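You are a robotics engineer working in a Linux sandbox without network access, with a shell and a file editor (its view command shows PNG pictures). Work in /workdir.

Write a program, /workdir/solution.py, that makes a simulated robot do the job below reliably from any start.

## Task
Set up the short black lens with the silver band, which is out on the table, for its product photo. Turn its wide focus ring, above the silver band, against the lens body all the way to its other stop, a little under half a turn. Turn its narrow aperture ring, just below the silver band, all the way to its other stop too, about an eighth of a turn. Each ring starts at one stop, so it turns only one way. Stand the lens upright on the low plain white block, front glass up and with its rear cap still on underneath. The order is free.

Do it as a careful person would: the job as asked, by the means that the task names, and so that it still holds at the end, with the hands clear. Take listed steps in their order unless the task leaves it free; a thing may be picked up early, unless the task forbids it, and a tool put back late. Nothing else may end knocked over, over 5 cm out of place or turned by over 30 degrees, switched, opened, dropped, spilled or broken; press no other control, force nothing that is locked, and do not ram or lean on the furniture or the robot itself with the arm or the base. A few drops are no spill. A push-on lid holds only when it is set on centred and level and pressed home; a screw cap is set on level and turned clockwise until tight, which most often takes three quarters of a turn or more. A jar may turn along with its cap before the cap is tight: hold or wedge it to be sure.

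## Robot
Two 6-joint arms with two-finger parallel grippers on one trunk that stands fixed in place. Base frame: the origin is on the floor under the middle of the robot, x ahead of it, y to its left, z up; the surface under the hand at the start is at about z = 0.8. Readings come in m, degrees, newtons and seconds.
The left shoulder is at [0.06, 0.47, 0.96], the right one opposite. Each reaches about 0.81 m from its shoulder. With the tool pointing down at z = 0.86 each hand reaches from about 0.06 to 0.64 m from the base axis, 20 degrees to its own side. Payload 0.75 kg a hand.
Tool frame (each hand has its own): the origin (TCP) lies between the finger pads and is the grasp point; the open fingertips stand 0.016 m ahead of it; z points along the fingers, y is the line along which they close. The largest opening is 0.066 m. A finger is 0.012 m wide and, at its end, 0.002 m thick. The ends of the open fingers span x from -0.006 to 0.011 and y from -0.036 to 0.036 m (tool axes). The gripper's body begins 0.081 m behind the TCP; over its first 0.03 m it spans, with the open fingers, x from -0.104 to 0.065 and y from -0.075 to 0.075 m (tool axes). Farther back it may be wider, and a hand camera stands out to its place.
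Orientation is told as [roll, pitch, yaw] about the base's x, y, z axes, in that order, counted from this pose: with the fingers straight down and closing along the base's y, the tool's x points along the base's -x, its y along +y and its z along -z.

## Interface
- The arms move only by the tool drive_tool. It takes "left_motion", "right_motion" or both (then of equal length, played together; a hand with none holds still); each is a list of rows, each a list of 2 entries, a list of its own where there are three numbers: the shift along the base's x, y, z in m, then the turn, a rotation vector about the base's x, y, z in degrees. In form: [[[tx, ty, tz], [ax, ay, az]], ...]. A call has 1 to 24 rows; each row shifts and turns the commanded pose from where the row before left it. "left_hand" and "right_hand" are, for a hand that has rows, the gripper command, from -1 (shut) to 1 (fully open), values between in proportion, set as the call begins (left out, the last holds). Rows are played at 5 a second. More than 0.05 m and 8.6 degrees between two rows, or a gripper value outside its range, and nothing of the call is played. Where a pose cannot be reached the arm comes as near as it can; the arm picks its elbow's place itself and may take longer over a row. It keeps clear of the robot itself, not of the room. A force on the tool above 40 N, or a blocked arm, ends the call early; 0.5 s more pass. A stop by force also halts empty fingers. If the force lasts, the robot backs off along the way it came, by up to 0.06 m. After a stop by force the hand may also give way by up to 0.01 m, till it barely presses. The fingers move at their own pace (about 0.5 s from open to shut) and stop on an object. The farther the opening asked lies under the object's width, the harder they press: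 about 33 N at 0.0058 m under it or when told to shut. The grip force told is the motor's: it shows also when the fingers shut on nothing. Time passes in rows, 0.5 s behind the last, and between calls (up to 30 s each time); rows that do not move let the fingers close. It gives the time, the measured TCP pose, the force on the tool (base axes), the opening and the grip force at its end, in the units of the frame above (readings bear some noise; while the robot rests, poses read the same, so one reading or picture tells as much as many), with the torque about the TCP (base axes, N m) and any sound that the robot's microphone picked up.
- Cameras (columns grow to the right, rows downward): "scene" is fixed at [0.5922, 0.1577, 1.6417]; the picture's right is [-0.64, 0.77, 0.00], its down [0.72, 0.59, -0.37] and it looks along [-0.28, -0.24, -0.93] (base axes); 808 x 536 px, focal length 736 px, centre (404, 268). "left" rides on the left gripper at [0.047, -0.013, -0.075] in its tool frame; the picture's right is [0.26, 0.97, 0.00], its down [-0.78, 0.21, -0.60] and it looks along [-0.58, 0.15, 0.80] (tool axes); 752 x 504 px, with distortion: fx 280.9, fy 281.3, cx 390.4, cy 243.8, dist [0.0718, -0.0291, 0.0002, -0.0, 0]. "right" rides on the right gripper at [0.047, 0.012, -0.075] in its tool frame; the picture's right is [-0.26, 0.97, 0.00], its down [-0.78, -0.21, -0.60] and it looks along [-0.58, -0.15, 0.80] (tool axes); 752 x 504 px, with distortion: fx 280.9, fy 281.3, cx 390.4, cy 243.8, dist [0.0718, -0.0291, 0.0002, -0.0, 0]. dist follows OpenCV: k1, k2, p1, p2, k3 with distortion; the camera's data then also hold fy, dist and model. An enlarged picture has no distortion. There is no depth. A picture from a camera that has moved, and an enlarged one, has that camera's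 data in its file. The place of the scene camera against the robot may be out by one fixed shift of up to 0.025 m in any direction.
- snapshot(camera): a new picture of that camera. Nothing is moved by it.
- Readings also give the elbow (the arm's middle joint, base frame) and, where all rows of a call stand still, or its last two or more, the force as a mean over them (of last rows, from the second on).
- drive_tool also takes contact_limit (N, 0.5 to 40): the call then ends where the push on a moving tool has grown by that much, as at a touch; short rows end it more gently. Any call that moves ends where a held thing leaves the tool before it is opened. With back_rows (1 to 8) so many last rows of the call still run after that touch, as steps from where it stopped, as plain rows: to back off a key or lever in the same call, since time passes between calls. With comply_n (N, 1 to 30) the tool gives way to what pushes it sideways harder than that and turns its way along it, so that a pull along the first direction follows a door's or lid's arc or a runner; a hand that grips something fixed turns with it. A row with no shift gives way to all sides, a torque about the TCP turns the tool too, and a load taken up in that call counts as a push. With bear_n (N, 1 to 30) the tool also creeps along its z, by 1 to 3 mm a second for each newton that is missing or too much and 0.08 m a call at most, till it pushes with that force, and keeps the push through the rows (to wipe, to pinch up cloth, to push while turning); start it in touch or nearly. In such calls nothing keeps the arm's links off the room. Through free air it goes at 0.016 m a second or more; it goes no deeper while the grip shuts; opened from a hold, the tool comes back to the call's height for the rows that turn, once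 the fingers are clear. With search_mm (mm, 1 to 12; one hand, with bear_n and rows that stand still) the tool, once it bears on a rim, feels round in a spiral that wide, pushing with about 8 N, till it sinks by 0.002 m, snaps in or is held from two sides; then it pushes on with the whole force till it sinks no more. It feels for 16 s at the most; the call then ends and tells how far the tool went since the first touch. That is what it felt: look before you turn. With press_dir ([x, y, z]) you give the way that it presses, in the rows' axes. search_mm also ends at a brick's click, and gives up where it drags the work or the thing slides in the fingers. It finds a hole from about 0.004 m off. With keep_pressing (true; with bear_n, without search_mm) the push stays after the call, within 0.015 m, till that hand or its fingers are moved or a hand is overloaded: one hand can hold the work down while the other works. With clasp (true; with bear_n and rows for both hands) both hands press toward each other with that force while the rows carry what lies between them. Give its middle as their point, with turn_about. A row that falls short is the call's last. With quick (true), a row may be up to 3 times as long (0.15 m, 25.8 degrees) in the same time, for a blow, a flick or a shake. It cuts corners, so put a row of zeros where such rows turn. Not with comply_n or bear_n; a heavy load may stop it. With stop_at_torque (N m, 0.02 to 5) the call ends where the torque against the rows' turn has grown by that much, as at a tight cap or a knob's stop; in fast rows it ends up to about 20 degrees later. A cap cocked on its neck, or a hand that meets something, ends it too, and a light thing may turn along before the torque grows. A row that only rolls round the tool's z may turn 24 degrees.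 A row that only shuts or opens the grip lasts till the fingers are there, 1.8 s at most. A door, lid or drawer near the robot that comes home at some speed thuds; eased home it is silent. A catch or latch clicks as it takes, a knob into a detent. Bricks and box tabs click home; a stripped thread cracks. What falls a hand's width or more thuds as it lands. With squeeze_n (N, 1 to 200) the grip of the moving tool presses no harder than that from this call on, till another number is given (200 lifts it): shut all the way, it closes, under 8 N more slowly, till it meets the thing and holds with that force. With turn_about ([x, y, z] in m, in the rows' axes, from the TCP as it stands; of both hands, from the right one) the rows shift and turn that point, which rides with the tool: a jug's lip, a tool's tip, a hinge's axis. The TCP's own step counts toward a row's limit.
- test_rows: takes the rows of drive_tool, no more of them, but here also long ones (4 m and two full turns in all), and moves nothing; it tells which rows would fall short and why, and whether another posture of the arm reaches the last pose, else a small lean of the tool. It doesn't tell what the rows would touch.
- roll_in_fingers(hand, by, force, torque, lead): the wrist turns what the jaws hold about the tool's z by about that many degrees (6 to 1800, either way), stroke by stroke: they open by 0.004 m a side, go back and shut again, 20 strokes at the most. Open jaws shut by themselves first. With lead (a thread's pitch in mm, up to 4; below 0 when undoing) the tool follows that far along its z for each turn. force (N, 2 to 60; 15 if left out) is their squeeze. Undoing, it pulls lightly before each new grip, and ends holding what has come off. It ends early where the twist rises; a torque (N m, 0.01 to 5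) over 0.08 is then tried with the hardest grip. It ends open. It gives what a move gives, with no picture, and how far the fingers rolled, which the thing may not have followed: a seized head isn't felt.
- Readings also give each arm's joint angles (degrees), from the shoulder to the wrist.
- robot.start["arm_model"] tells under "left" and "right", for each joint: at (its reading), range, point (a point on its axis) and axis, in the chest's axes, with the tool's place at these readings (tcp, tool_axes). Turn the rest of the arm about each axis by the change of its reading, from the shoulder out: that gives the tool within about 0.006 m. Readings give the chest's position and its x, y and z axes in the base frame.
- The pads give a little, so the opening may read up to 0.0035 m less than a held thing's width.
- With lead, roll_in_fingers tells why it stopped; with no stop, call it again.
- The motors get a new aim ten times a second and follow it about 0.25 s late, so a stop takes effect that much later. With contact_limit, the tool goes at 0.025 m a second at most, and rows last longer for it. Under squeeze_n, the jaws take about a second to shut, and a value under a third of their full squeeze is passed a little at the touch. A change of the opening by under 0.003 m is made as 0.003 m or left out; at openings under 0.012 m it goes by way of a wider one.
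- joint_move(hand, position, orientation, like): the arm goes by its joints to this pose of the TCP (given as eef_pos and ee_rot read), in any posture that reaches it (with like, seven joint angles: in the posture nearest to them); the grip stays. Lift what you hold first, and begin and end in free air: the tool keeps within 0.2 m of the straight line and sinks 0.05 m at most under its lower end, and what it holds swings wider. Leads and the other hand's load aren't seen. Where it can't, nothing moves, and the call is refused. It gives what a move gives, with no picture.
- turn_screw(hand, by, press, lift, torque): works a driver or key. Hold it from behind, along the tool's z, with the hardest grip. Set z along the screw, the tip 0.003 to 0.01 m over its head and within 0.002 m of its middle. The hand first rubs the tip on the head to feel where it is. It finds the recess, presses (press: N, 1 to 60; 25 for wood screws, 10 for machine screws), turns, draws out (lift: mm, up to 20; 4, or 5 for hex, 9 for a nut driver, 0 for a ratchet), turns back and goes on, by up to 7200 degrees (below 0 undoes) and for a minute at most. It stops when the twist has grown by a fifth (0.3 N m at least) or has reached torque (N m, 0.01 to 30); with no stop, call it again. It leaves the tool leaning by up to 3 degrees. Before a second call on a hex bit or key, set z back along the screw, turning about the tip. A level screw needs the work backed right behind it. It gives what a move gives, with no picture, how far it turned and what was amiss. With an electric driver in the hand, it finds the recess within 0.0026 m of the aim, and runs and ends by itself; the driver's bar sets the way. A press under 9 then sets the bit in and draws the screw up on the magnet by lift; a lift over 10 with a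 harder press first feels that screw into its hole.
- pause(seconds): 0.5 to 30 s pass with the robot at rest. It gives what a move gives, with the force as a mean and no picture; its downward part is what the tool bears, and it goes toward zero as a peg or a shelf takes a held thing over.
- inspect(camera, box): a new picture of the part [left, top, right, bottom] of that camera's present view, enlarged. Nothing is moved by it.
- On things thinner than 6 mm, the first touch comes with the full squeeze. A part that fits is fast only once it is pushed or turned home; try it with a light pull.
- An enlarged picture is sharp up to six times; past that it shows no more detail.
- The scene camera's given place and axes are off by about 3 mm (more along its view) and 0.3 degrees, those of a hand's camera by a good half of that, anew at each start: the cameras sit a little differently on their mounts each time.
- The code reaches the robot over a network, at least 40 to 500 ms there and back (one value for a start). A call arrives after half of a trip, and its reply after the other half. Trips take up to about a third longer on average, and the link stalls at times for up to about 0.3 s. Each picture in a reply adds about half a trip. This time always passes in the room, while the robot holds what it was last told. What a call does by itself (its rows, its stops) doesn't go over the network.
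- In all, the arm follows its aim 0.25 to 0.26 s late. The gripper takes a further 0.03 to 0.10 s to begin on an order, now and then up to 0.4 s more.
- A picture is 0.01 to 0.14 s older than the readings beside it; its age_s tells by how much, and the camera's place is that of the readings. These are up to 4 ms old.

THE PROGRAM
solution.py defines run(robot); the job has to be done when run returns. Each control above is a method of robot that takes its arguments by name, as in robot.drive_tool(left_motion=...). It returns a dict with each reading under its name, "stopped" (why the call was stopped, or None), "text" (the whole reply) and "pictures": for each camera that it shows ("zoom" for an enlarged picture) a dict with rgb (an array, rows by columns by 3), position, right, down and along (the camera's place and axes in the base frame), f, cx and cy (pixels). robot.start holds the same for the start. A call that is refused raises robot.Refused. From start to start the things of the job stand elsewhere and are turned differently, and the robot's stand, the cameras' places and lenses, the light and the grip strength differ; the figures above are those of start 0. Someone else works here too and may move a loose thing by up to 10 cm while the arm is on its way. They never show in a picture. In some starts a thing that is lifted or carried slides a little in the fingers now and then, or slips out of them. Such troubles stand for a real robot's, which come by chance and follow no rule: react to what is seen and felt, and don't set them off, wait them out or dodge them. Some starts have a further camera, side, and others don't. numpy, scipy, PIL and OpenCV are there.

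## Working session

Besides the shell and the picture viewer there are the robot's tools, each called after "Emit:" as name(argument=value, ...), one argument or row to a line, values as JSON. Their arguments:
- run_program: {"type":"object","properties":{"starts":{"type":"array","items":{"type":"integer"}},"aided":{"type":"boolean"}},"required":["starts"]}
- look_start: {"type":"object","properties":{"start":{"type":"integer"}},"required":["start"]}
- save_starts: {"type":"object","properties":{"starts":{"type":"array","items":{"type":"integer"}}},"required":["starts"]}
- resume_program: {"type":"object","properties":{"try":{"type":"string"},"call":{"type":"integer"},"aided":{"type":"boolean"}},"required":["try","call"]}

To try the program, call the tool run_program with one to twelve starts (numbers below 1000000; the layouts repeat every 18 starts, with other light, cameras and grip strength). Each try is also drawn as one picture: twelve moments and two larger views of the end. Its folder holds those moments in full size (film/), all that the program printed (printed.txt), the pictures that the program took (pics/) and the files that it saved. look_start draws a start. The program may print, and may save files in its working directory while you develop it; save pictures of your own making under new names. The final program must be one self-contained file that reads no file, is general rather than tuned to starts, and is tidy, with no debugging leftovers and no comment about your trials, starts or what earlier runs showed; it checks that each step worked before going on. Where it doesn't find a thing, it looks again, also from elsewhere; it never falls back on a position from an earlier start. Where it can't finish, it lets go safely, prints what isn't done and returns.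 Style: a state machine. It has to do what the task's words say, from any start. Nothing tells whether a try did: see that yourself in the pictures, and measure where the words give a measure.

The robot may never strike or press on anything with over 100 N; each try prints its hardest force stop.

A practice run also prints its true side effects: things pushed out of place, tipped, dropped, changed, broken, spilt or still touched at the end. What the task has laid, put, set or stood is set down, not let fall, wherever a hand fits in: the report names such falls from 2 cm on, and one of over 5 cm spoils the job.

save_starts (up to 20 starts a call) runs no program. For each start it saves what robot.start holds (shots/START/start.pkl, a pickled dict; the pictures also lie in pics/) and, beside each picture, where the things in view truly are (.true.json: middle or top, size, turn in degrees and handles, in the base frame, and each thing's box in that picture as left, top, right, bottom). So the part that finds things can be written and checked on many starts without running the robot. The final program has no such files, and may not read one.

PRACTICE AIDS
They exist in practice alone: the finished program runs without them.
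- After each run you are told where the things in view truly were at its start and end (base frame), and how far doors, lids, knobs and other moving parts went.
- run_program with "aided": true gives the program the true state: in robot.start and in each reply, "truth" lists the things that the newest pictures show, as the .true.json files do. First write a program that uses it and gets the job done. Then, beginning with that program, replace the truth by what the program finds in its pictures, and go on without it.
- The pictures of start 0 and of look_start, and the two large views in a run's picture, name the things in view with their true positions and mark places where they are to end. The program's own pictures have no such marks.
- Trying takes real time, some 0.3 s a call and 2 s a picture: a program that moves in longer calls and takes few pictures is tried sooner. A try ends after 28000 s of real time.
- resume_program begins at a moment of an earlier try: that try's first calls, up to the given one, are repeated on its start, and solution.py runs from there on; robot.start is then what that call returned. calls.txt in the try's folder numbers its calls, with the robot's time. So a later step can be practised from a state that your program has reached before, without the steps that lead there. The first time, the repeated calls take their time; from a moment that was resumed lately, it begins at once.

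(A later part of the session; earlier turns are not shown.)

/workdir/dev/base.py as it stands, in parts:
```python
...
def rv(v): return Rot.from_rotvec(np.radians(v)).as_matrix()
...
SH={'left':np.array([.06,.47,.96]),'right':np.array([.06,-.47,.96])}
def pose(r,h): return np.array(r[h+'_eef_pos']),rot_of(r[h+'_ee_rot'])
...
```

View /workdir/pics/t.png

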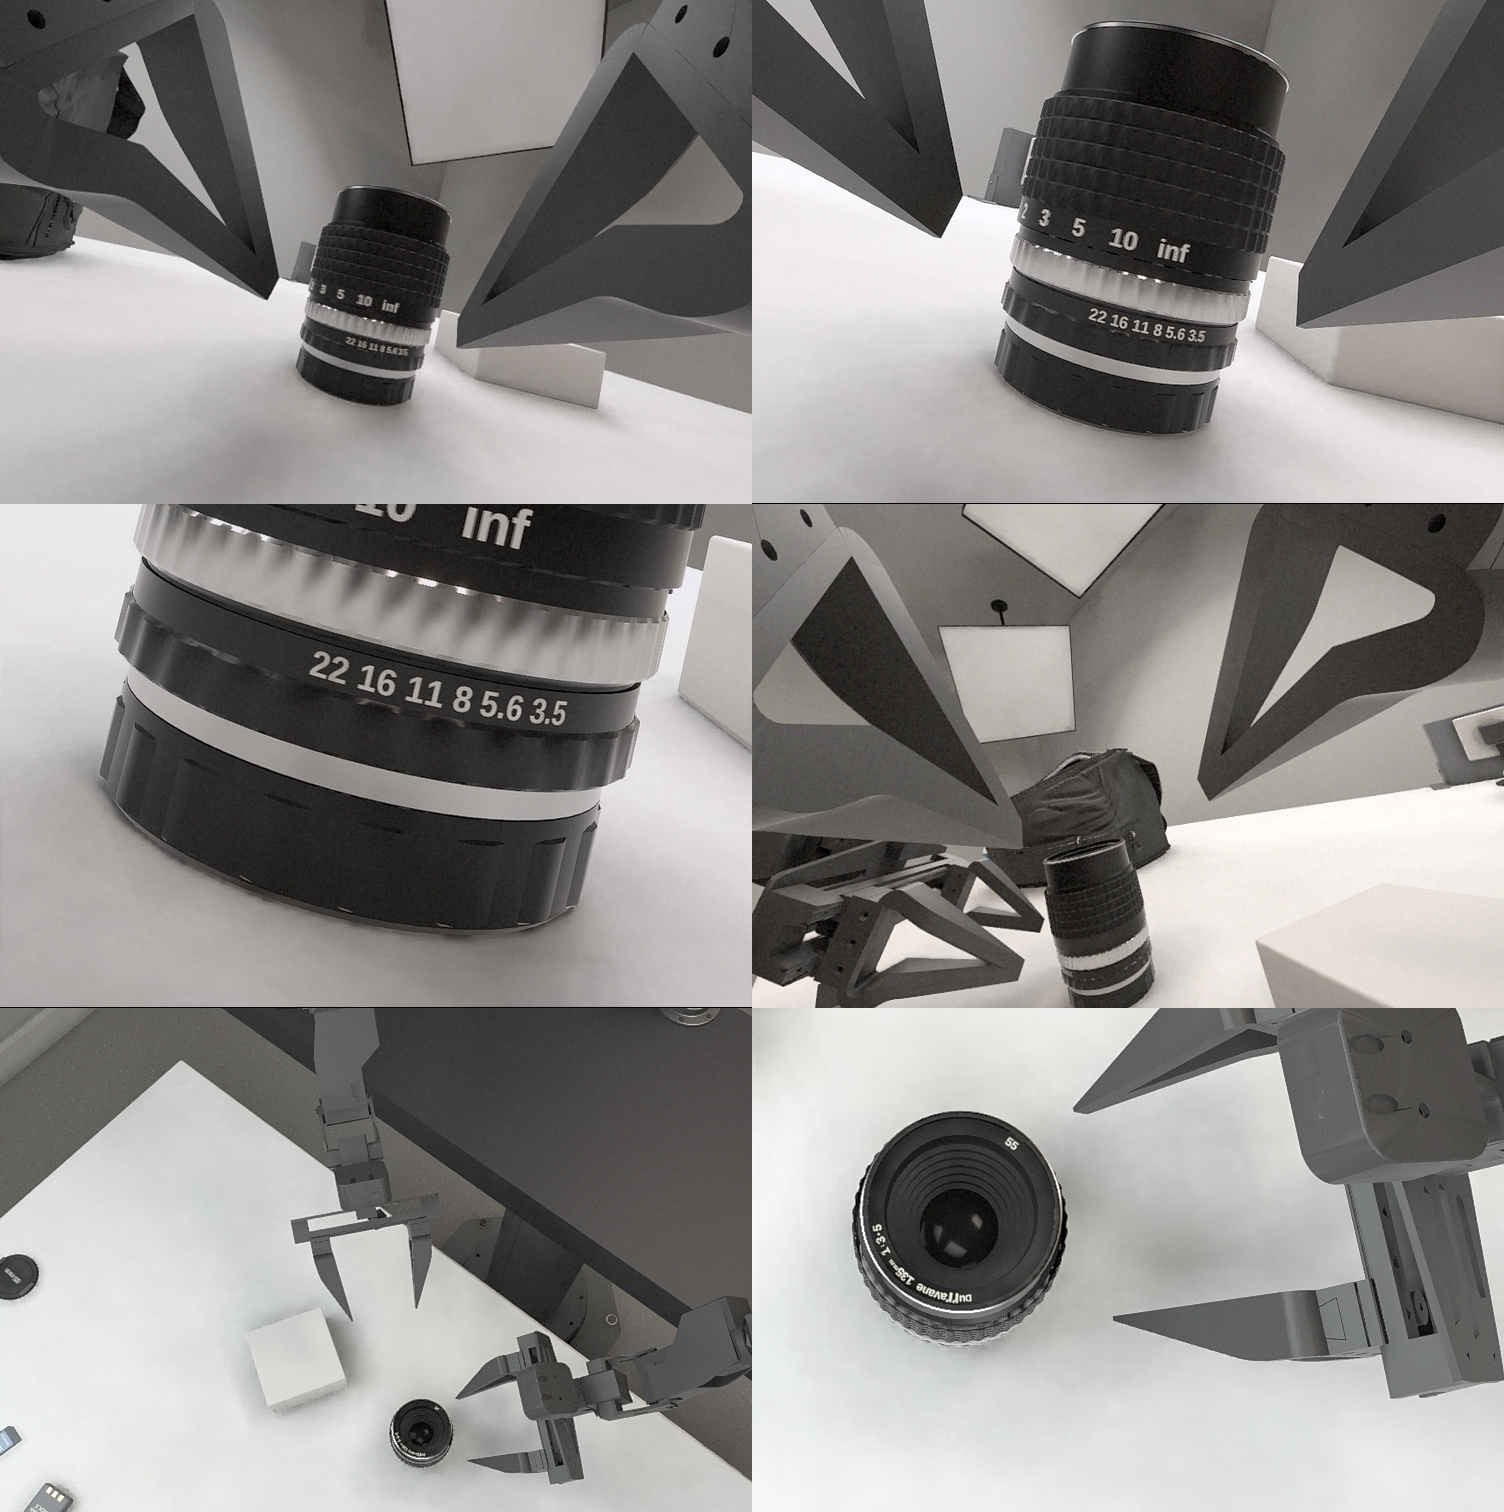

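```bash
cd /workdir/dev; cat > m1.py <<'EOF'
from base import *
from PIL import Image, ImageDraw
from scipy.ndimage import map_coordinates, gaussian_filter
from scipy.optimize import minimize
L=pickle.load(open('../runs/003_start0/log.pkl','rb'))
pics=[(n,r['pictures']) for n,k,r in L if r['pictures']]
z=[p['zoom'] for n,p in pics if 'zoom' in p]
P=z[0]
A=np.array([P['right'],P['down'],P['along']]);C=P['position']
def proj(X,P=P):
    A=np.array([P['right'],P['down'],P['along']]);Y=(X-P['position'])@A.T
    return np.stack([P['f']*Y[...,0]/Y[...,2]+P['cx'],P['f']*Y[...,1]/Y[...,2]+P['cy']],-1)
def circle(x,z,r,t):
    R=rv([x[3],x[4],0]);b=np.array(x[:3])
    c=R.T@(C-b);a=np.arctan2(c[1],c[0]);h=np.arccos(r/np.hypot(c[0],c[1]))
    t=a+np.asarray(t)*h
    return b+np.stack([r*np.cos(t),r*np.sin(t),z+0*t],-1)@R.T
if __name__=='__main__':
    im=Image.fromarray((255*(P['rgb']/255.)**.6).astype('uint8')).rotate(180).crop((220,0,570,460)).resize((1050,1380),Image.LANCZOS)
    d=ImageDraw.Draw(im)
    for x in range(220,570,20): d.line([((x-220)*3,0),((x-220)*3,10)],fill='red'); d.text(((x-220)*3,12),str(x),fill='red')
    for y in range(0,460,20): d.line([(0,y*3),(10,y*3)],fill='red'); d.text((12,y*3),str(y),fill='red')
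    im.save('../pics/t.png'); print({k:v for k,v in P.items() if k!='rgb'},P['rgb'].shape)
EOF
python3 m1.py
```

```text
{'position': array([0.3709, 0.1795, 0.8481]), 'right': array([ 0.5436,  0.8108, -0.217 ]), 'down': array([0.0497, 0.227 , 0.9727]), 'along': array([ 0.8379, -0.5395,  0.0831]), 'f': 534.3, 'cx': 385.7, 'cy': 340.8, 'age_s': 0.045} (503, 752, 3)
```

View /workdir/pics/t.png

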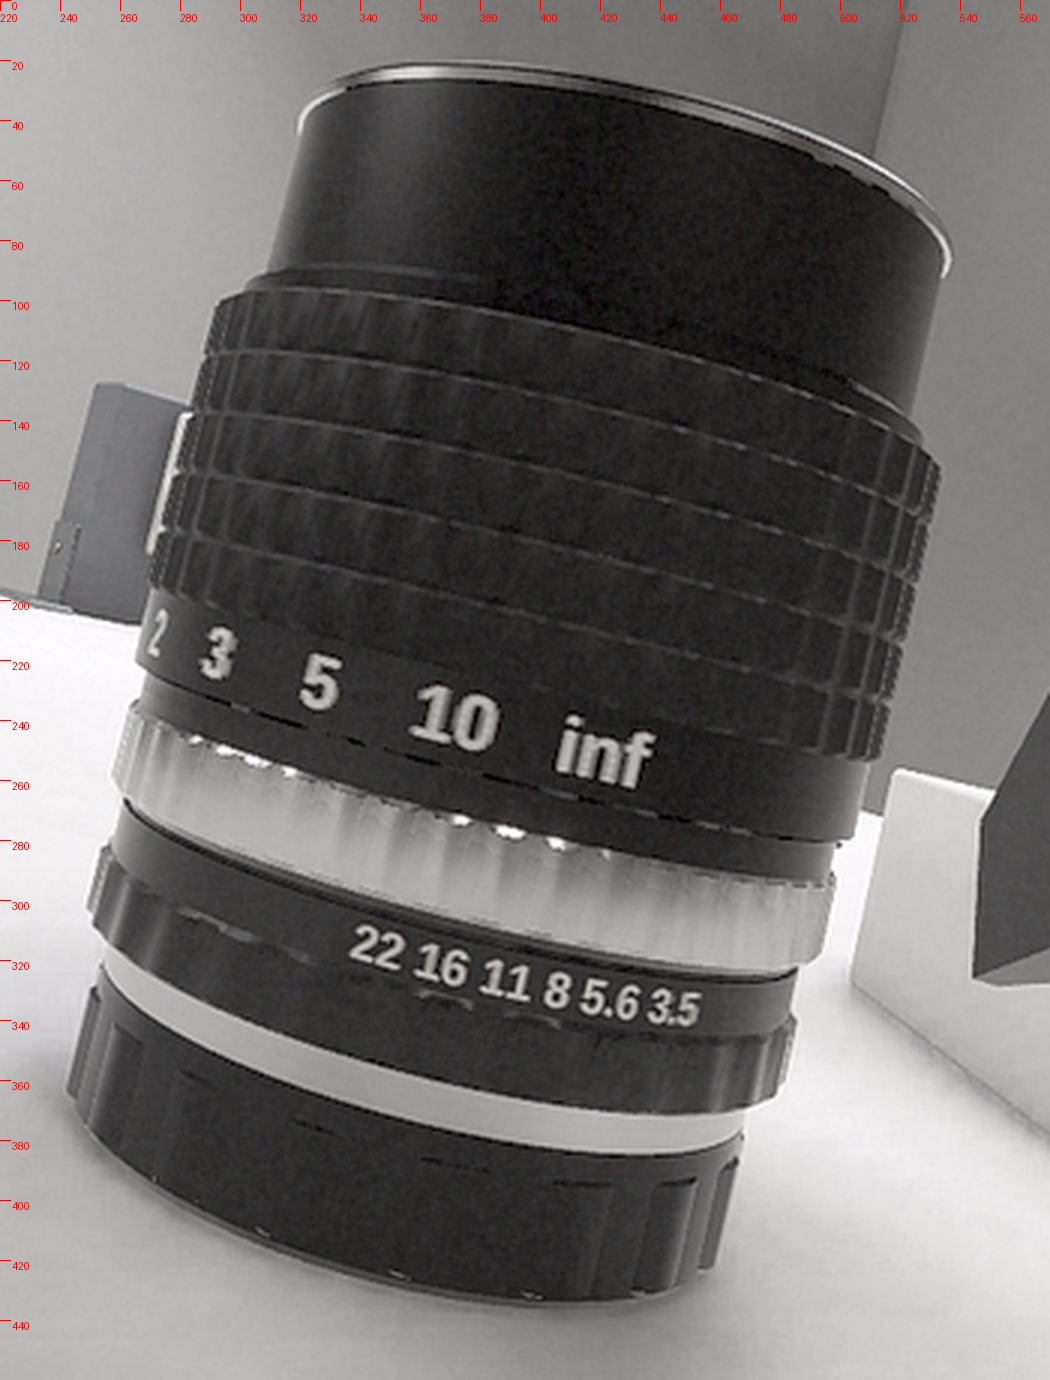

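```bash
cd /workdir/dev; cat > m2.py <<'EOF'
from m1 import *
def ray(p):
    p=np.array(p,float);x=751-(220+(p[:,0]+.5)/3-.5);y=502-((p[:,1]+.5)/3-.5)
    d=np.stack([(x+.5-P['cx'])/P['f'],(y+.5-P['cy'])/P['f'],1+0*x],1)@A
    return d/np.linalg.norm(d,axis=1)[:,None]
sil={'barrel':[(297,140),(270,262),(948,280),(912,405)],'knurl':[(215,305),(150,580),(941,465),(883,750)],'scale':[(146,595),(136,660),(868,770),(853,838)],
'silver':[(130,705),(112,780),(838,878),(820,955)],'num':[(122,805),(112,842),(798,975),(790,1010)],'ap':[(102,848),(87,912),(798,1020),(782,1092)],'mount':[(106,948),(101,975),(744,1110),(740,1140)],'cap':[(92,992),(67,1085),(738,1160),(714,1262)]}
cir={'top':('barrel',[(340,78),(450,62),(600,76),(750,116),(880,175)]),'sl':('silver',[(200,838),(350,893),(500,933),(650,960),(780,968)]),
'su':('silver',[(200,735),(300,768),(460,815),(620,850),(780,872)]),'ml':('mount',[(200,1045),(350,1105),(500,1140),(640,1153)]),
'apl':('ap',[(200,1000),(350,1062),(500,1098),(640,1112)]),'bot':('cap',[(155,1183),(260,1240),(400,1285),(540,1304),(650,1296)]),
'apu':('ap',[(200,915),(300,960),(450,995),(620,1035)]),'kt':('knurl',[(300,283),(500,308),(700,358),(850,412)]),'scl':('scale',[(200,698),(300,727),(450,767),(700,820)]),'kl':('knurl',[(200,593),(400,655),(700,735),(830,757)])}
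def meas(x):
    R=rv([x[3],x[4],0]);c=R.T@(C-x[:3]);rs={};zs={};res=[]
    for n,p in sil.items():
        d=ray(p)@R;t=-(d[:,:2]@c[:2])/(d[:,:2]**2).sum(1);X=c+d*t[:,None];r=np.hypot(X[:,0],X[:,1]);rs[n]=(r.mean(),X[:,2]);res+=list(r-r.mean())
    for n,(k,p) in cir.items():
        d=ray(p)@R;a=(d[:,:2]**2).sum(1);b=d[:,:2]@c[:2];t=(-b-np.sqrt(np.maximum(b*b-a*(c[:2]@c[:2]-rs[k][0]**2),0)))/a;z=c[2]+d[:,2]*t;zs[n]=z.mean()
        if n in('top','sl','su','ml','apl','bot'):res+=list(z-z.mean())
    res+=[10*(zs['top']-.09),10*zs['bot']]
    return np.array(res)*1e3,rs,zs
o=least_squares(lambda x:meas(x)[0],[.49,.09,.8,0,0],x_scale=[.001]*3+[1,1])
r,rs,zs=meas(o.x);print(o.x,r.std())
for n,v in rs.items():print(n,round(v[0]*2e3,1),np.round(v[1]*1e3,1))
print({k:round(v*1e3,1) for k,v in zs.items()})
EOF
python3 m2.py
```

```text
[ 0.49284739  0.09007771  0.80162371 -0.09265204 -1.94263318] 0.14380280063019313
barrel 60.9 [86.4 74.9 86.9 75.2]
knurl 67.8 [69.7 44.2 70.4 45. ]
scale 66.8 [42.9 37.  43.  37. ]
silver 65.6 [33.  26.1 33.3 26.5]
num 62.7 [24.1 20.7 24.3 21.2]
ap 64.3 [20.1 14.3 20.6 14.3]
mount 59.1 [11.4  9.  11.7  9.2]
cap 59.8 [ 7.4 -1.   7.5 -1.4]
{'top': np.float64(90.0), 'sl': np.float64(26.8), 'su': np.float64(34.3), 'ml': np.float64(11.3), 'apl': np.float64(15.2), 'bot': np.float64(0.0), 'apu': np.float64(21.1), 'kt': np.float64(70.5), 'scl': np.float64(37.4), 'kl': np.float64(44.3)}
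```

```bash
cd /workdir/dev; cat > vis.py <<'EOF'
from scipy.ndimage import map_coordinates
# (bottom, top, radius, bright)
LENS=np.array([(0.000,.0118,.0292,0),(.0118,.0156,.0289,1),(.0156,.0214,.0316,0),(.0214,.0270,.0309,0),(.0270,.0344,.0322,1),(.0344,.0375,.0318,0),(.0375,.0443,.0329,0),(.0443,.0701,.0333,0),(.0701,.0715,.0320,0),(.0715,.0890,.0300,0)])
class Cam:
    def __init__(s,P):
        s.C=np.array(P['position'],float);A=np.array([P['right'],P['down'],P['along']],float)
        u,_,v=np.linalg.svd(A);s.A=u@v
        s.f=np.array([P['f'],P.get('fy',P['f'])]);s.c=np.array([P['cx'],P['cy']])-.5
        s.k=np.array(P.get('dist',np.zeros(5)),float);s.rgb=P['rgb']
        s.gray=np.log(s.rgb.astype(np.float32).mean(2)+12)
    def project(s,X):
        Y=(X-s.C)@s.A.T;z=np.maximum(Y[...,2],1e-3);x=Y[...,0]/z;y=Y[...,1]/z;r=np.minimum(x*x+y*y,3.)
        k=s.k;g=1+r*(k[0]+r*(k[1]+r*k[4]))
        return np.stack([x*g+2*k[2]*x*y+k[3]*(r+2*x*x),y*g+k[2]*(r+2*y*y)+2*k[3]*x*y],-1)*s.f+s.c
    def rays(s,uv):
        K=np.array([[s.f[0],0,s.c[0]],[0,s.f[1],s.c[1]],[0,0,1]])
        n=cv2.undistortPoints(np.asarray(uv,float).reshape(-1,1,2),K,s.k).reshape(-1,2)
        d=np.c_[n,np.ones(len(n))]@s.A;return d/np.linalg.norm(d,axis=1)[:,None]
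def frame_of(axis):
    w=np.cross([0,0,1],axis);n=np.linalg.norm(w)
    return np.eye(3) if n<1e-9 else Rot.from_rotvec(w/n*np.arctan2(n,axis[2])).as_matrix()
def cast(c,d):
    """first hit of rays from c along d (lens frame): distance, brightness"""
    a=(d[:,:2]**2).sum(1)[:,None];b=(d[:,:2]@c[:2])[:,None];disc=b*b-a*(c[:2]@c[:2]-LENS[:,2]**2)
    q=np.sqrt(np.maximum(disc,0));dz=np.where(abs(d[:,2])<1e-9,1e-9,d[:,2])[:,None]
    t0=(LENS[:,0]-c[2])/dz;t1=(LENS[:,1]-c[2])/dz
    tin=np.maximum((-b-q)/a,np.minimum(t0,t1));tout=np.minimum((-b+q)/a,np.maximum(t0,t1))
    tin=np.where((disc>0)&(tin<tout)&(tin>0),tin,np.inf);i=tin.argmin(1);t=tin.min(1)
    return t,np.where(np.isfinite(t),LENS[i,3],2)
def lens_edges(cam,foot,axis):
    R=frame_of(axis);c=R.T@(cam.C-foot);a=np.arctan2(c[1],c[0]);X=[];T=[]
    t=a+np.linspace(0,2*np.pi,72,endpoint=False);e=np.c_[np.cos(t),np.sin(t),0*t]
    for z0,z1,r,_ in LENS:
        for z in (z0,z1): X.append(e*r+[0,0,z]);T.append(np.cross([0,0,1],e))
        if np.hypot(c[0],c[1])>r:
            h=np.arccos(r/np.hypot(c[0],c[1]));zs=np.arange(z0+.001,z1-.0005,.0015)
            for g in (a-h,a+h): X.append(np.c_[r*np.cos(g)+0*zs,r*np.sin(g)+0*zs,zs]);T.append(np.tile([0,0,1.],(len(zs),1)))
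    X=np.vstack(X);T=np.vstack(T);d=X-c;D=np.linalg.norm(d,axis=1);d/=D[:,None]
    side=np.cross(d,T);side/=np.linalg.norm(side,axis=1)[:,None]+1e-12
    ta,la=cast(c,d+side*(.0002/D)[:,None]);tb,lb=cast(c,d-side*(.0002/D)[:,None])
    _,la2=cast(c,d+side*(.0012/D)[:,None]);_,lb2=cast(c,d-side*(.0012/D)[:,None])
    ok=((la==0)!=(lb==0))&(np.maximum(ta,tb)>D-.002)&(la==la2)&(lb==lb2)
    X=X[ok];side=side[ok]*np.where(la[ok]>0,1,-1)[:,None];inner=np.maximum(la,lb)[ok]==1
    W=foot+X@R.T;uv=cam.project(W);tg=cam.project(W+T[ok]@R.T*1e-4)-uv;n=np.c_[-tg[:,1],tg[:,0]];n/=np.linalg.norm(n,axis=1)[:,None]+1e-12
    n*=np.sign(((cam.project(W+side@R.T*1e-4)-uv)*n).sum(1))[:,None]
    return X,uv,n,inner
def sample(img,uv): return map_coordinates(img,[uv[...,1],uv[...,0]],order=1,mode='nearest')
def fit_lens(cam,foot,axis,mask=None,widths=(14,9,6,4,3,3),tilt_sd=5.):
    foot=np.array(foot,float);axis=np.array(axis,float);axis0=axis.copy();H,Wd=cam.gray.shape
    g=cv2.GaussianBlur(cam.gray,(0,0),.8)
    for w in widths:
        X,uv,n,inner=lens_edges(cam,foot,axis);R=frame_of(axis)
        ok=(uv>2).all(1)&(uv[:,0]<Wd-3)&(uv[:,1]<H-3)
        if mask is not None: ok&=sample(mask,uv)<.5
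        X,uv,n,inner=X[ok],uv[ok],n[ok],inner[ok]
        s=np.arange(-w,w+.1,.5);Pp=uv[:,None]+n[:,None]*s[None,:,None]
        G=sample(g,Pp+n[:,None])-sample(g,Pp-n[:,None])
        i=(G*np.exp(-.5*(s/w)**2)).argmax(1);j=np.clip(i,1,len(s)-2);r=np.arange(len(j))
        a,b,c=G[r,j-1],G[r,j],G[r,j+1];off=s[j]+.25*np.clip((a-c)/np.minimum(a-2*b+c,-1e-6),-2,2)
        wt=np.clip((b-.08)/.2,0,1)*(i==j);tgt=uv+n*off[:,None];mid=np.array([0,0,.045])
        def unpack(x):
            Q=rv(R@[x[3],x[4],0])@R;return foot+R@mid+x[:3]*1e-3-Q@mid,Q
        def res(x):
            f,Q=unpack(x);return np.r_[((cam.project(f+X@Q.T)-tgt)*n).sum(1)*wt,np.degrees(Q[:,2]-axis0)/tilt_sd]
        o=least_squares(res,np.zeros(5),loss='cauchy',f_scale=max(.5,w/6),max_nfev=15)
        foot,Q=unpack(o.x);axis=Q[:,2]
    e=((cam.project(foot+X@Q.T)-tgt)*n).sum(1);good=(wt>.3)&(abs(e)<1.2)
    return foot,axis,dict(n=len(X),good=good.mean(),rms=np.sqrt((e[good]**2).mean()),uv=uv,ok=good,X=X,e=e,inner=inner)
def draw(cam,info,name,extra=None,scale=2):
    im=cv2.resize((255*(cam.rgb/255.)**.6).astype('uint8'),None,fx=scale,fy=scale,interpolation=cv2.INTER_CUBIC)
    if info is not None:
        for p,o in zip(info['uv'],info['ok']): cv2.circle(im,tuple(np.round((p+.5)*scale-.5).astype(int).tolist()),1,(0,255,0) if o else (255,0,0),-1)
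    if extra is not None:
        for p in extra: cv2.circle(im,tuple(np.round((p+.5)*scale-.5).astype(int).tolist()),2,(255,255,0),-1)
    if name: cv2.imwrite(name,im[...,::-1])
    return im
EOF
cat > t1.py <<'EOF'
exec(open('base.py').read());exec(open('vis.py').read())
np.set_printoptions(precision=4,suppress=True,linewidth=150)
L=pickle.load(open('../runs/003_start0/log.pkl','rb'))
ims=[]
for n,k,r in L:
    if 'left_eef_pos' in r: last=r
    for c,P in r['pictures'].items():
        if c=='scene' or k.get('camera')=='scene': continue
        h=k.get('camera',c);cam=Cam(P);t=time.time()
        f,a,info=fit_lens(cam,[.49,.09,.8],[0,0,1]);print(n,c,f,np.degrees(a[:2]),info['n'],round(info['good'],2),round(info['rms'],2),time.time()-t)
        p,R=pose(last,h);print('   cam in tool',R.T@(cam.C-p))
        tips=np.array([[x,y,.016] for x in(-.006,.006) for y in(-.034,.034)]+[[0,0,0]])
        ims.append(draw(cam,info,None,cam.project(p+tips@R.T))[:1000])
cv2.imwrite('../pics/t.png',np.vstack([ims[3][::-1,::-1,::-1],ims[6][::-1,::-1,::-1]]))
EOF
python3 t1.py
```

```text
start right [0.552 0.132 0.712] [-8.8617 18.9685] 253 0.34 0.55 0.11159396171569824
   cam in tool [ 0.0477  0.0133 -0.0764]
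start left [0.4901 0.0845 0.8005] [-0.7892  0.5285] 210 0.91 0.36 0.0541534423828125
   cam in tool [ 0.0472 -0.0124 -0.0757]
snapshot left [0.4917 0.0912 0.8015] [-1.3858 -0.3623] 362 0.93 0.51 0.055190324783325195
   cam in tool [ 0.0462 -0.012  -0.0747]
snapshot left [0.4914 0.0913 0.801 ] [-1.2932 -0.4816] 350 0.92 0.56 0.05860257148742676
   cam in tool [ 0.0473 -0.0124 -0.0743]
inspect zoom [0.4917 0.0912 0.8011] [-1.4717 -0.3817] 352 0.7 0.6 0.07354187965393066
   cam in tool [ 0.0471 -0.0123 -0.0741]
inspect zoom [0.4919 0.0902 0.8003] [-0.4267 -0.7135] 237 0.61 0.52 0.07549881935119629
   cam in tool [ 0.047  -0.0122 -0.0741]
snapshot right [0.4861 0.1066 0.7994] [1.2826 2.1243] 321 0.66 0.49 0.08393573760986328
   cam in tool [ 0.0464  0.0136 -0.075 ]
snapshot left [0.4913 0.0915 0.8012] [-1.2228 -0.4493] 354 0.9 0.57 0.05920743942260742
   cam in tool [ 0.0472 -0.0121 -0.0753]
```

View /workdir/pics/t.png

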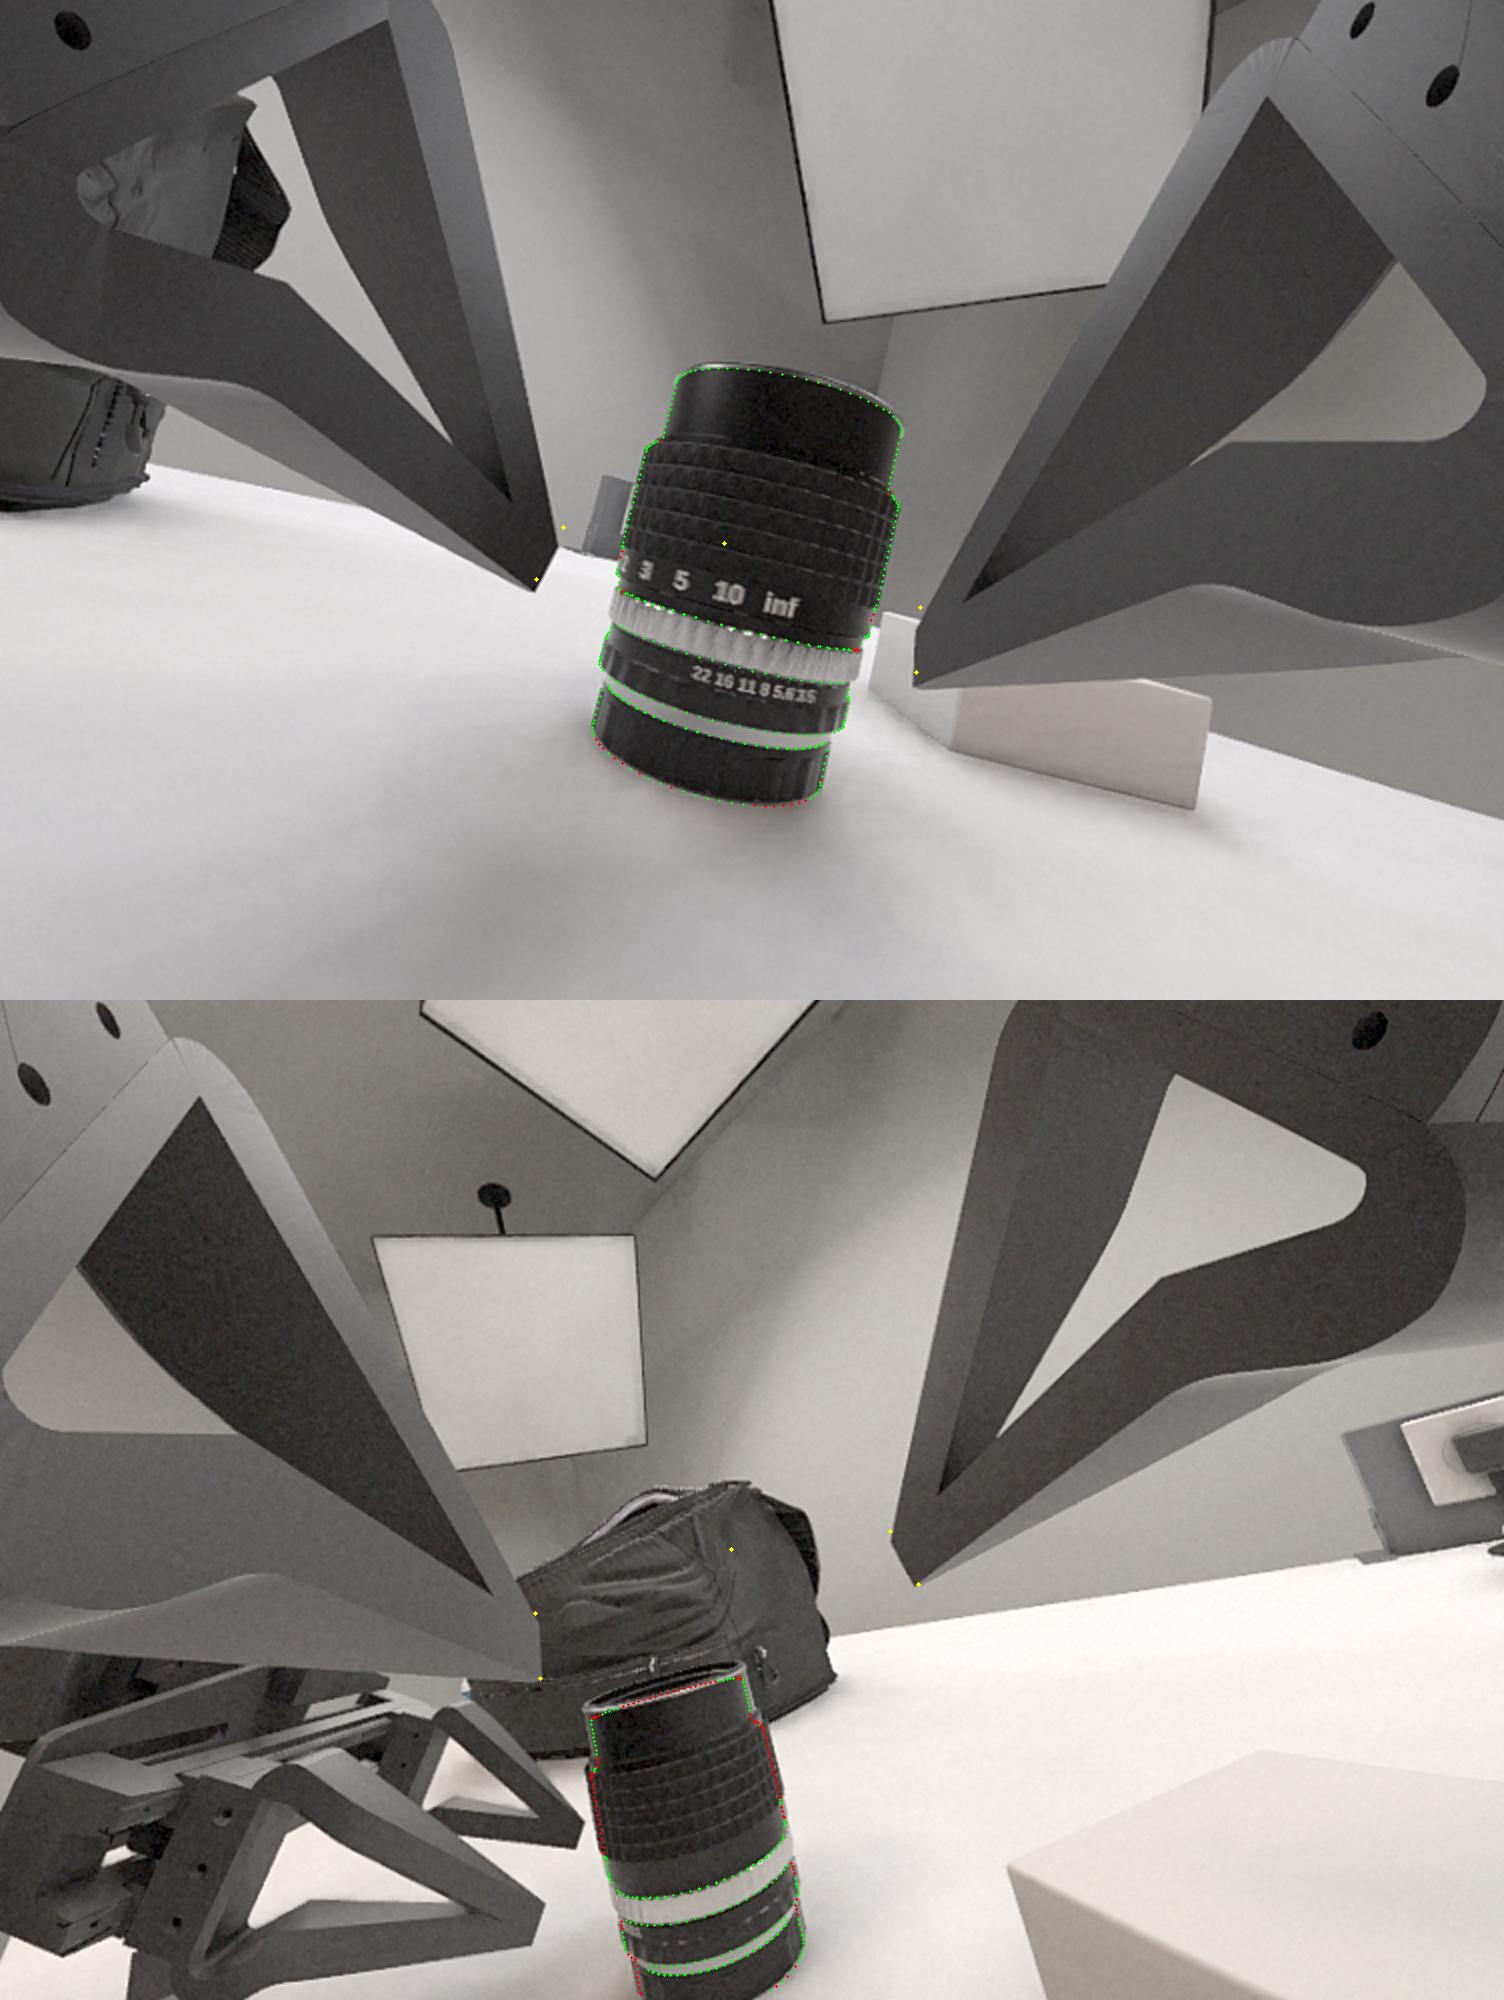

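```bash
cd /workdir/dev; cat > t2.py <<'EOF'
exec(open('base.py').read());exec(open('vis.py').read())
np.set_printoptions(precision=4,suppress=True,linewidth=150)
M={h:[] for h in SH}
for s in range(18):
    r=pickle.load(open(f'../shots/{s}/start.pkl','rb'))
    for h in SH:
        cam=Cam(r['pictures'][h]);p,R=pose(r,h)
        M[h].append(np.r_[R.T@(cam.C-p),(cam.A@R).ravel(),cam.f,cam.c,cam.k[:2]])
for h in SH: print(h,np.mean(M[h],0),'\n',np.std(M[h],0))
ims=[]
for h in SH:
    a=np.mean([pickle.load(open(f'../shots/{s}/start.pkl','rb'))['pictures'][h]['rgb'] for s in range(18)],0)
    ims.append((255*(a/255)**.6).astype('uint8'))
cv2.imwrite('../pics/t.png',np.hstack(ims)[...,::-1])
EOF
python3 t2.py
```

```text
left [  0.0472  -0.0126  -0.0755   0.2559   0.9667  -0.0001  -0.7759   0.2053  -0.5965  -0.5767   0.1527   0.8026 280.9    281.3    389.9    243.3
   0.0718  -0.0291] 
 [0.0002 0.0003 0.0001 0.0008 0.0002 0.0011 0.0006 0.0006 0.0008 0.0007 0.0013 0.0006 0.     0.     0.     0.     0.     0.    ]
right [  0.0469   0.0123  -0.0765  -0.256    0.9667  -0.0003  -0.7756  -0.2056  -0.5968  -0.577   -0.1525   0.8024 280.9    281.3    389.9    243.3
   0.0718  -0.0291] 
 [0.001  0.0009 0.0002 0.0009 0.0002 0.001  0.0006 0.0009 0.0008 0.0008 0.0009 0.0006 0.     0.     0.     0.     0.     0.    ]
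```

View /workdir/pics/t.png

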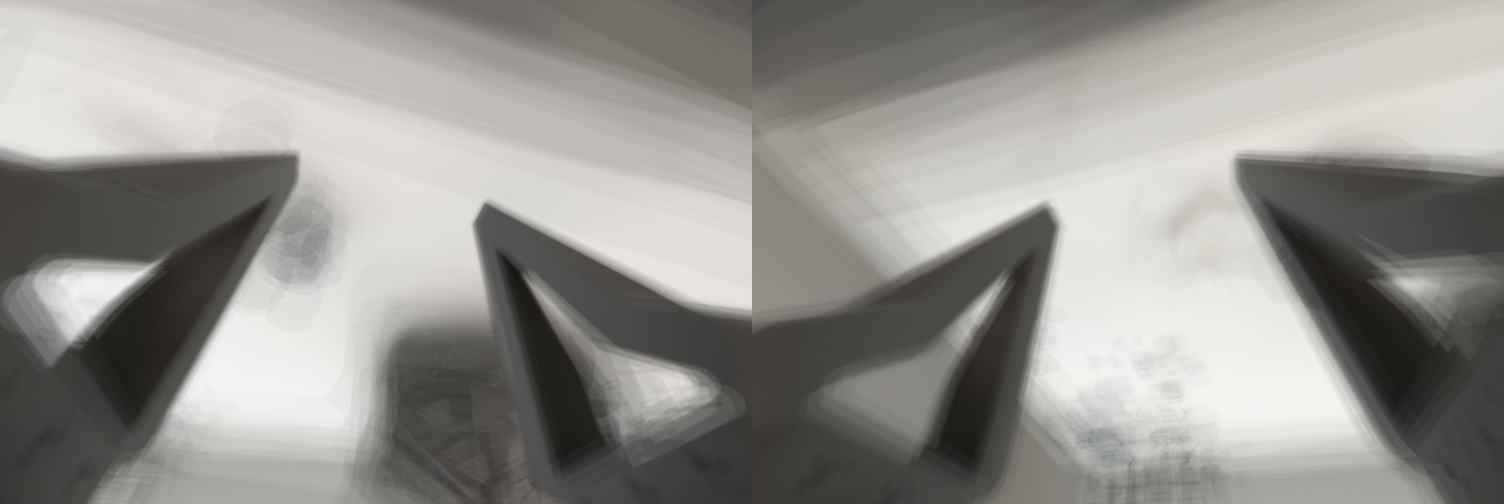

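```bash
cd /workdir/dev; cat > t3.py <<'EOF'
exec(open('base.py').read());exec(open('vis.py').read())
np.set_printoptions(precision=4,suppress=True,linewidth=150)
MOUNT={h:(np.array([.047,-.0125*s,-.0755]),np.array([[.256*s,.9667,0],[-.7758,.2055*s,-.5967],[-.5768,.1526*s,.8025]])) for h,s in(('left',1),('right',-1))}
# finger: inner face corners (far edge end, far tip, near tip, outer near edge end)
def segs(g,sg):
    a=np.array([g[0],g[1]*sg,g[2]]);b=np.array([g[3],g[4]*sg,g[5]])
    a2=a+np.array([g[6],g[7]*sg,-.04]);b2=b+np.array([g[8],g[9]*sg,-.03])
    return [(a2,a,np.linspace(.05,.93,14)),(a,b,np.linspace(.2,.8,6)),(b,b2,np.linspace(.07,.95,12))]
def pts(g):
    X=[];T=[];Cn=[]
    for sg in(1,-1):
        for a,b,t in segs(g,sg): X.append(a+(b-a)*t[:,None]);T.append(np.tile(b-a,(len(t),1)));Cn.append(np.tile([0.002,.036*sg,-.005],(len(t),1)))
    return np.vstack(X),np.vstack(T),np.vstack(Cn)
g=np.array([-.0045,.0345,.016,.0075,.035,.016,-.014,0,.011,.009])
cams=[]
for s in range(18):
    r=pickle.load(open(f'../shots/{s}/start.pkl','rb'))
    for h in SH:
        P=dict(r['pictures'][h]);P['position']=MOUNT[h][0];P['right'],P['down'],P['along']=MOUNT[h][1];cams.append(Cam(P))
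off=np.zeros((36,6))
def tr(X,o): return X+o[:3]*1e-3+np.cross(np.radians(o[3:]),X-[.047,0,-.075])
for w in(16,12,8,5,3,3):
    X,T,Cn=pts(g);obs=[]
    for cam,o in zip(cams,off):
        uv=cam.project(tr(X,o));tg=cam.project(tr(X+T*.01,o))-uv;n=np.c_[-tg[:,1],tg[:,0]];n/=np.linalg.norm(n,axis=1)[:,None]
        n*=np.sign(((uv-cam.project(tr(Cn,o)))*n).sum(1))[:,None]
        im=cv2.GaussianBlur(cam.rgb.astype('float32').mean(2),(0,0),.8);s=np.arange(-w,w+.1,.25);Pp=uv[:,None]+n[:,None]*s[None,:,None]
        G=sample(im,Pp+n[:,None])-sample(im,Pp-n[:,None]);i=G.argmax(1)
        obs.append((uv+n*s[i][:,None],n,(G.max(1)>20)*1.))
    def res(x):
        X=pts(x[:10]*1e-3)[0];O=x[10:].reshape(-1,6)
        return np.r_[np.concatenate([((c.project(tr(X,o))-t)*n).sum(1)*wt for c,o,(t,n,wt) in zip(cams,O,obs)]),(O/[1.5,1.5,1.5,.17,.17,.17]).ravel()*.3]
    o=least_squares(res,np.r_[g*1e3,off.ravel()],loss='soft_l1',f_scale=.5,max_nfev=12);g=o.x[:10]*1e-3;off=o.x[10:].reshape(-1,6)
    print(w,g*1e3,np.median(abs(o.fun)))
print(off[:4],off.std(0),off.mean(0))
cv2.imwrite('../pics/t.png',np.vstack([draw(cams[i],None,None,cams[i].project(tr(pts(g)[0],off[i])))[200:800] for i in(0,1)])[...,::-1])
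EOF
python3 t3.py
```

```text
16 [ -2.2814  33.6087  16.7145   7.624   33.4067  16.9932 -12.622    3.0252   7.0752   8.9137] 0.29732677023071585
12 [ -2.0396  33.1593  16.3123   7.8596  33.5788  17.3891 -12.83     3.1802   6.9317  10.0784] 0.16153405569391557
8 [  0.572   31.5773  12.0296  10.0062  31.9952  13.0089 -13.8054   3.6554   6.2854  12.2696] 0.138674327096534
5 [  1.0163  31.2734  11.1665  10.3444  31.7178  12.2264 -13.8973   3.7109   6.2096  12.5016] 0.14754984578320263
3 [  0.5488  31.5977  12.0624   9.993   32.0155  13.0561 -13.811    3.6634   6.2216  12.4689] 0.13553860720079197
3 [  0.6853  31.5067  11.8153  10.0898  31.9367  12.8339 -13.8378   3.6772   6.2529  12.3461] 0.14207343335679584
[[ 0.0128 -1.1486 -1.6051 -0.0635 -0.0012 -0.0089]
 [-0.8157 -0.0363 -1.0422  0.1081 -0.1687 -0.1371]
 [-0.827  -1.185   1.9082 -0.1585 -0.0419  0.2443]
 [-0.4092  0.8128 -0.6051  0.1049  0.0446 -0.1767]] [1.2943 1.016  1.485  0.0964 0.1074 0.207 ] [-0.0416 -0.0089 -0.035  -0.0085 -0.0031  0.0006]
```

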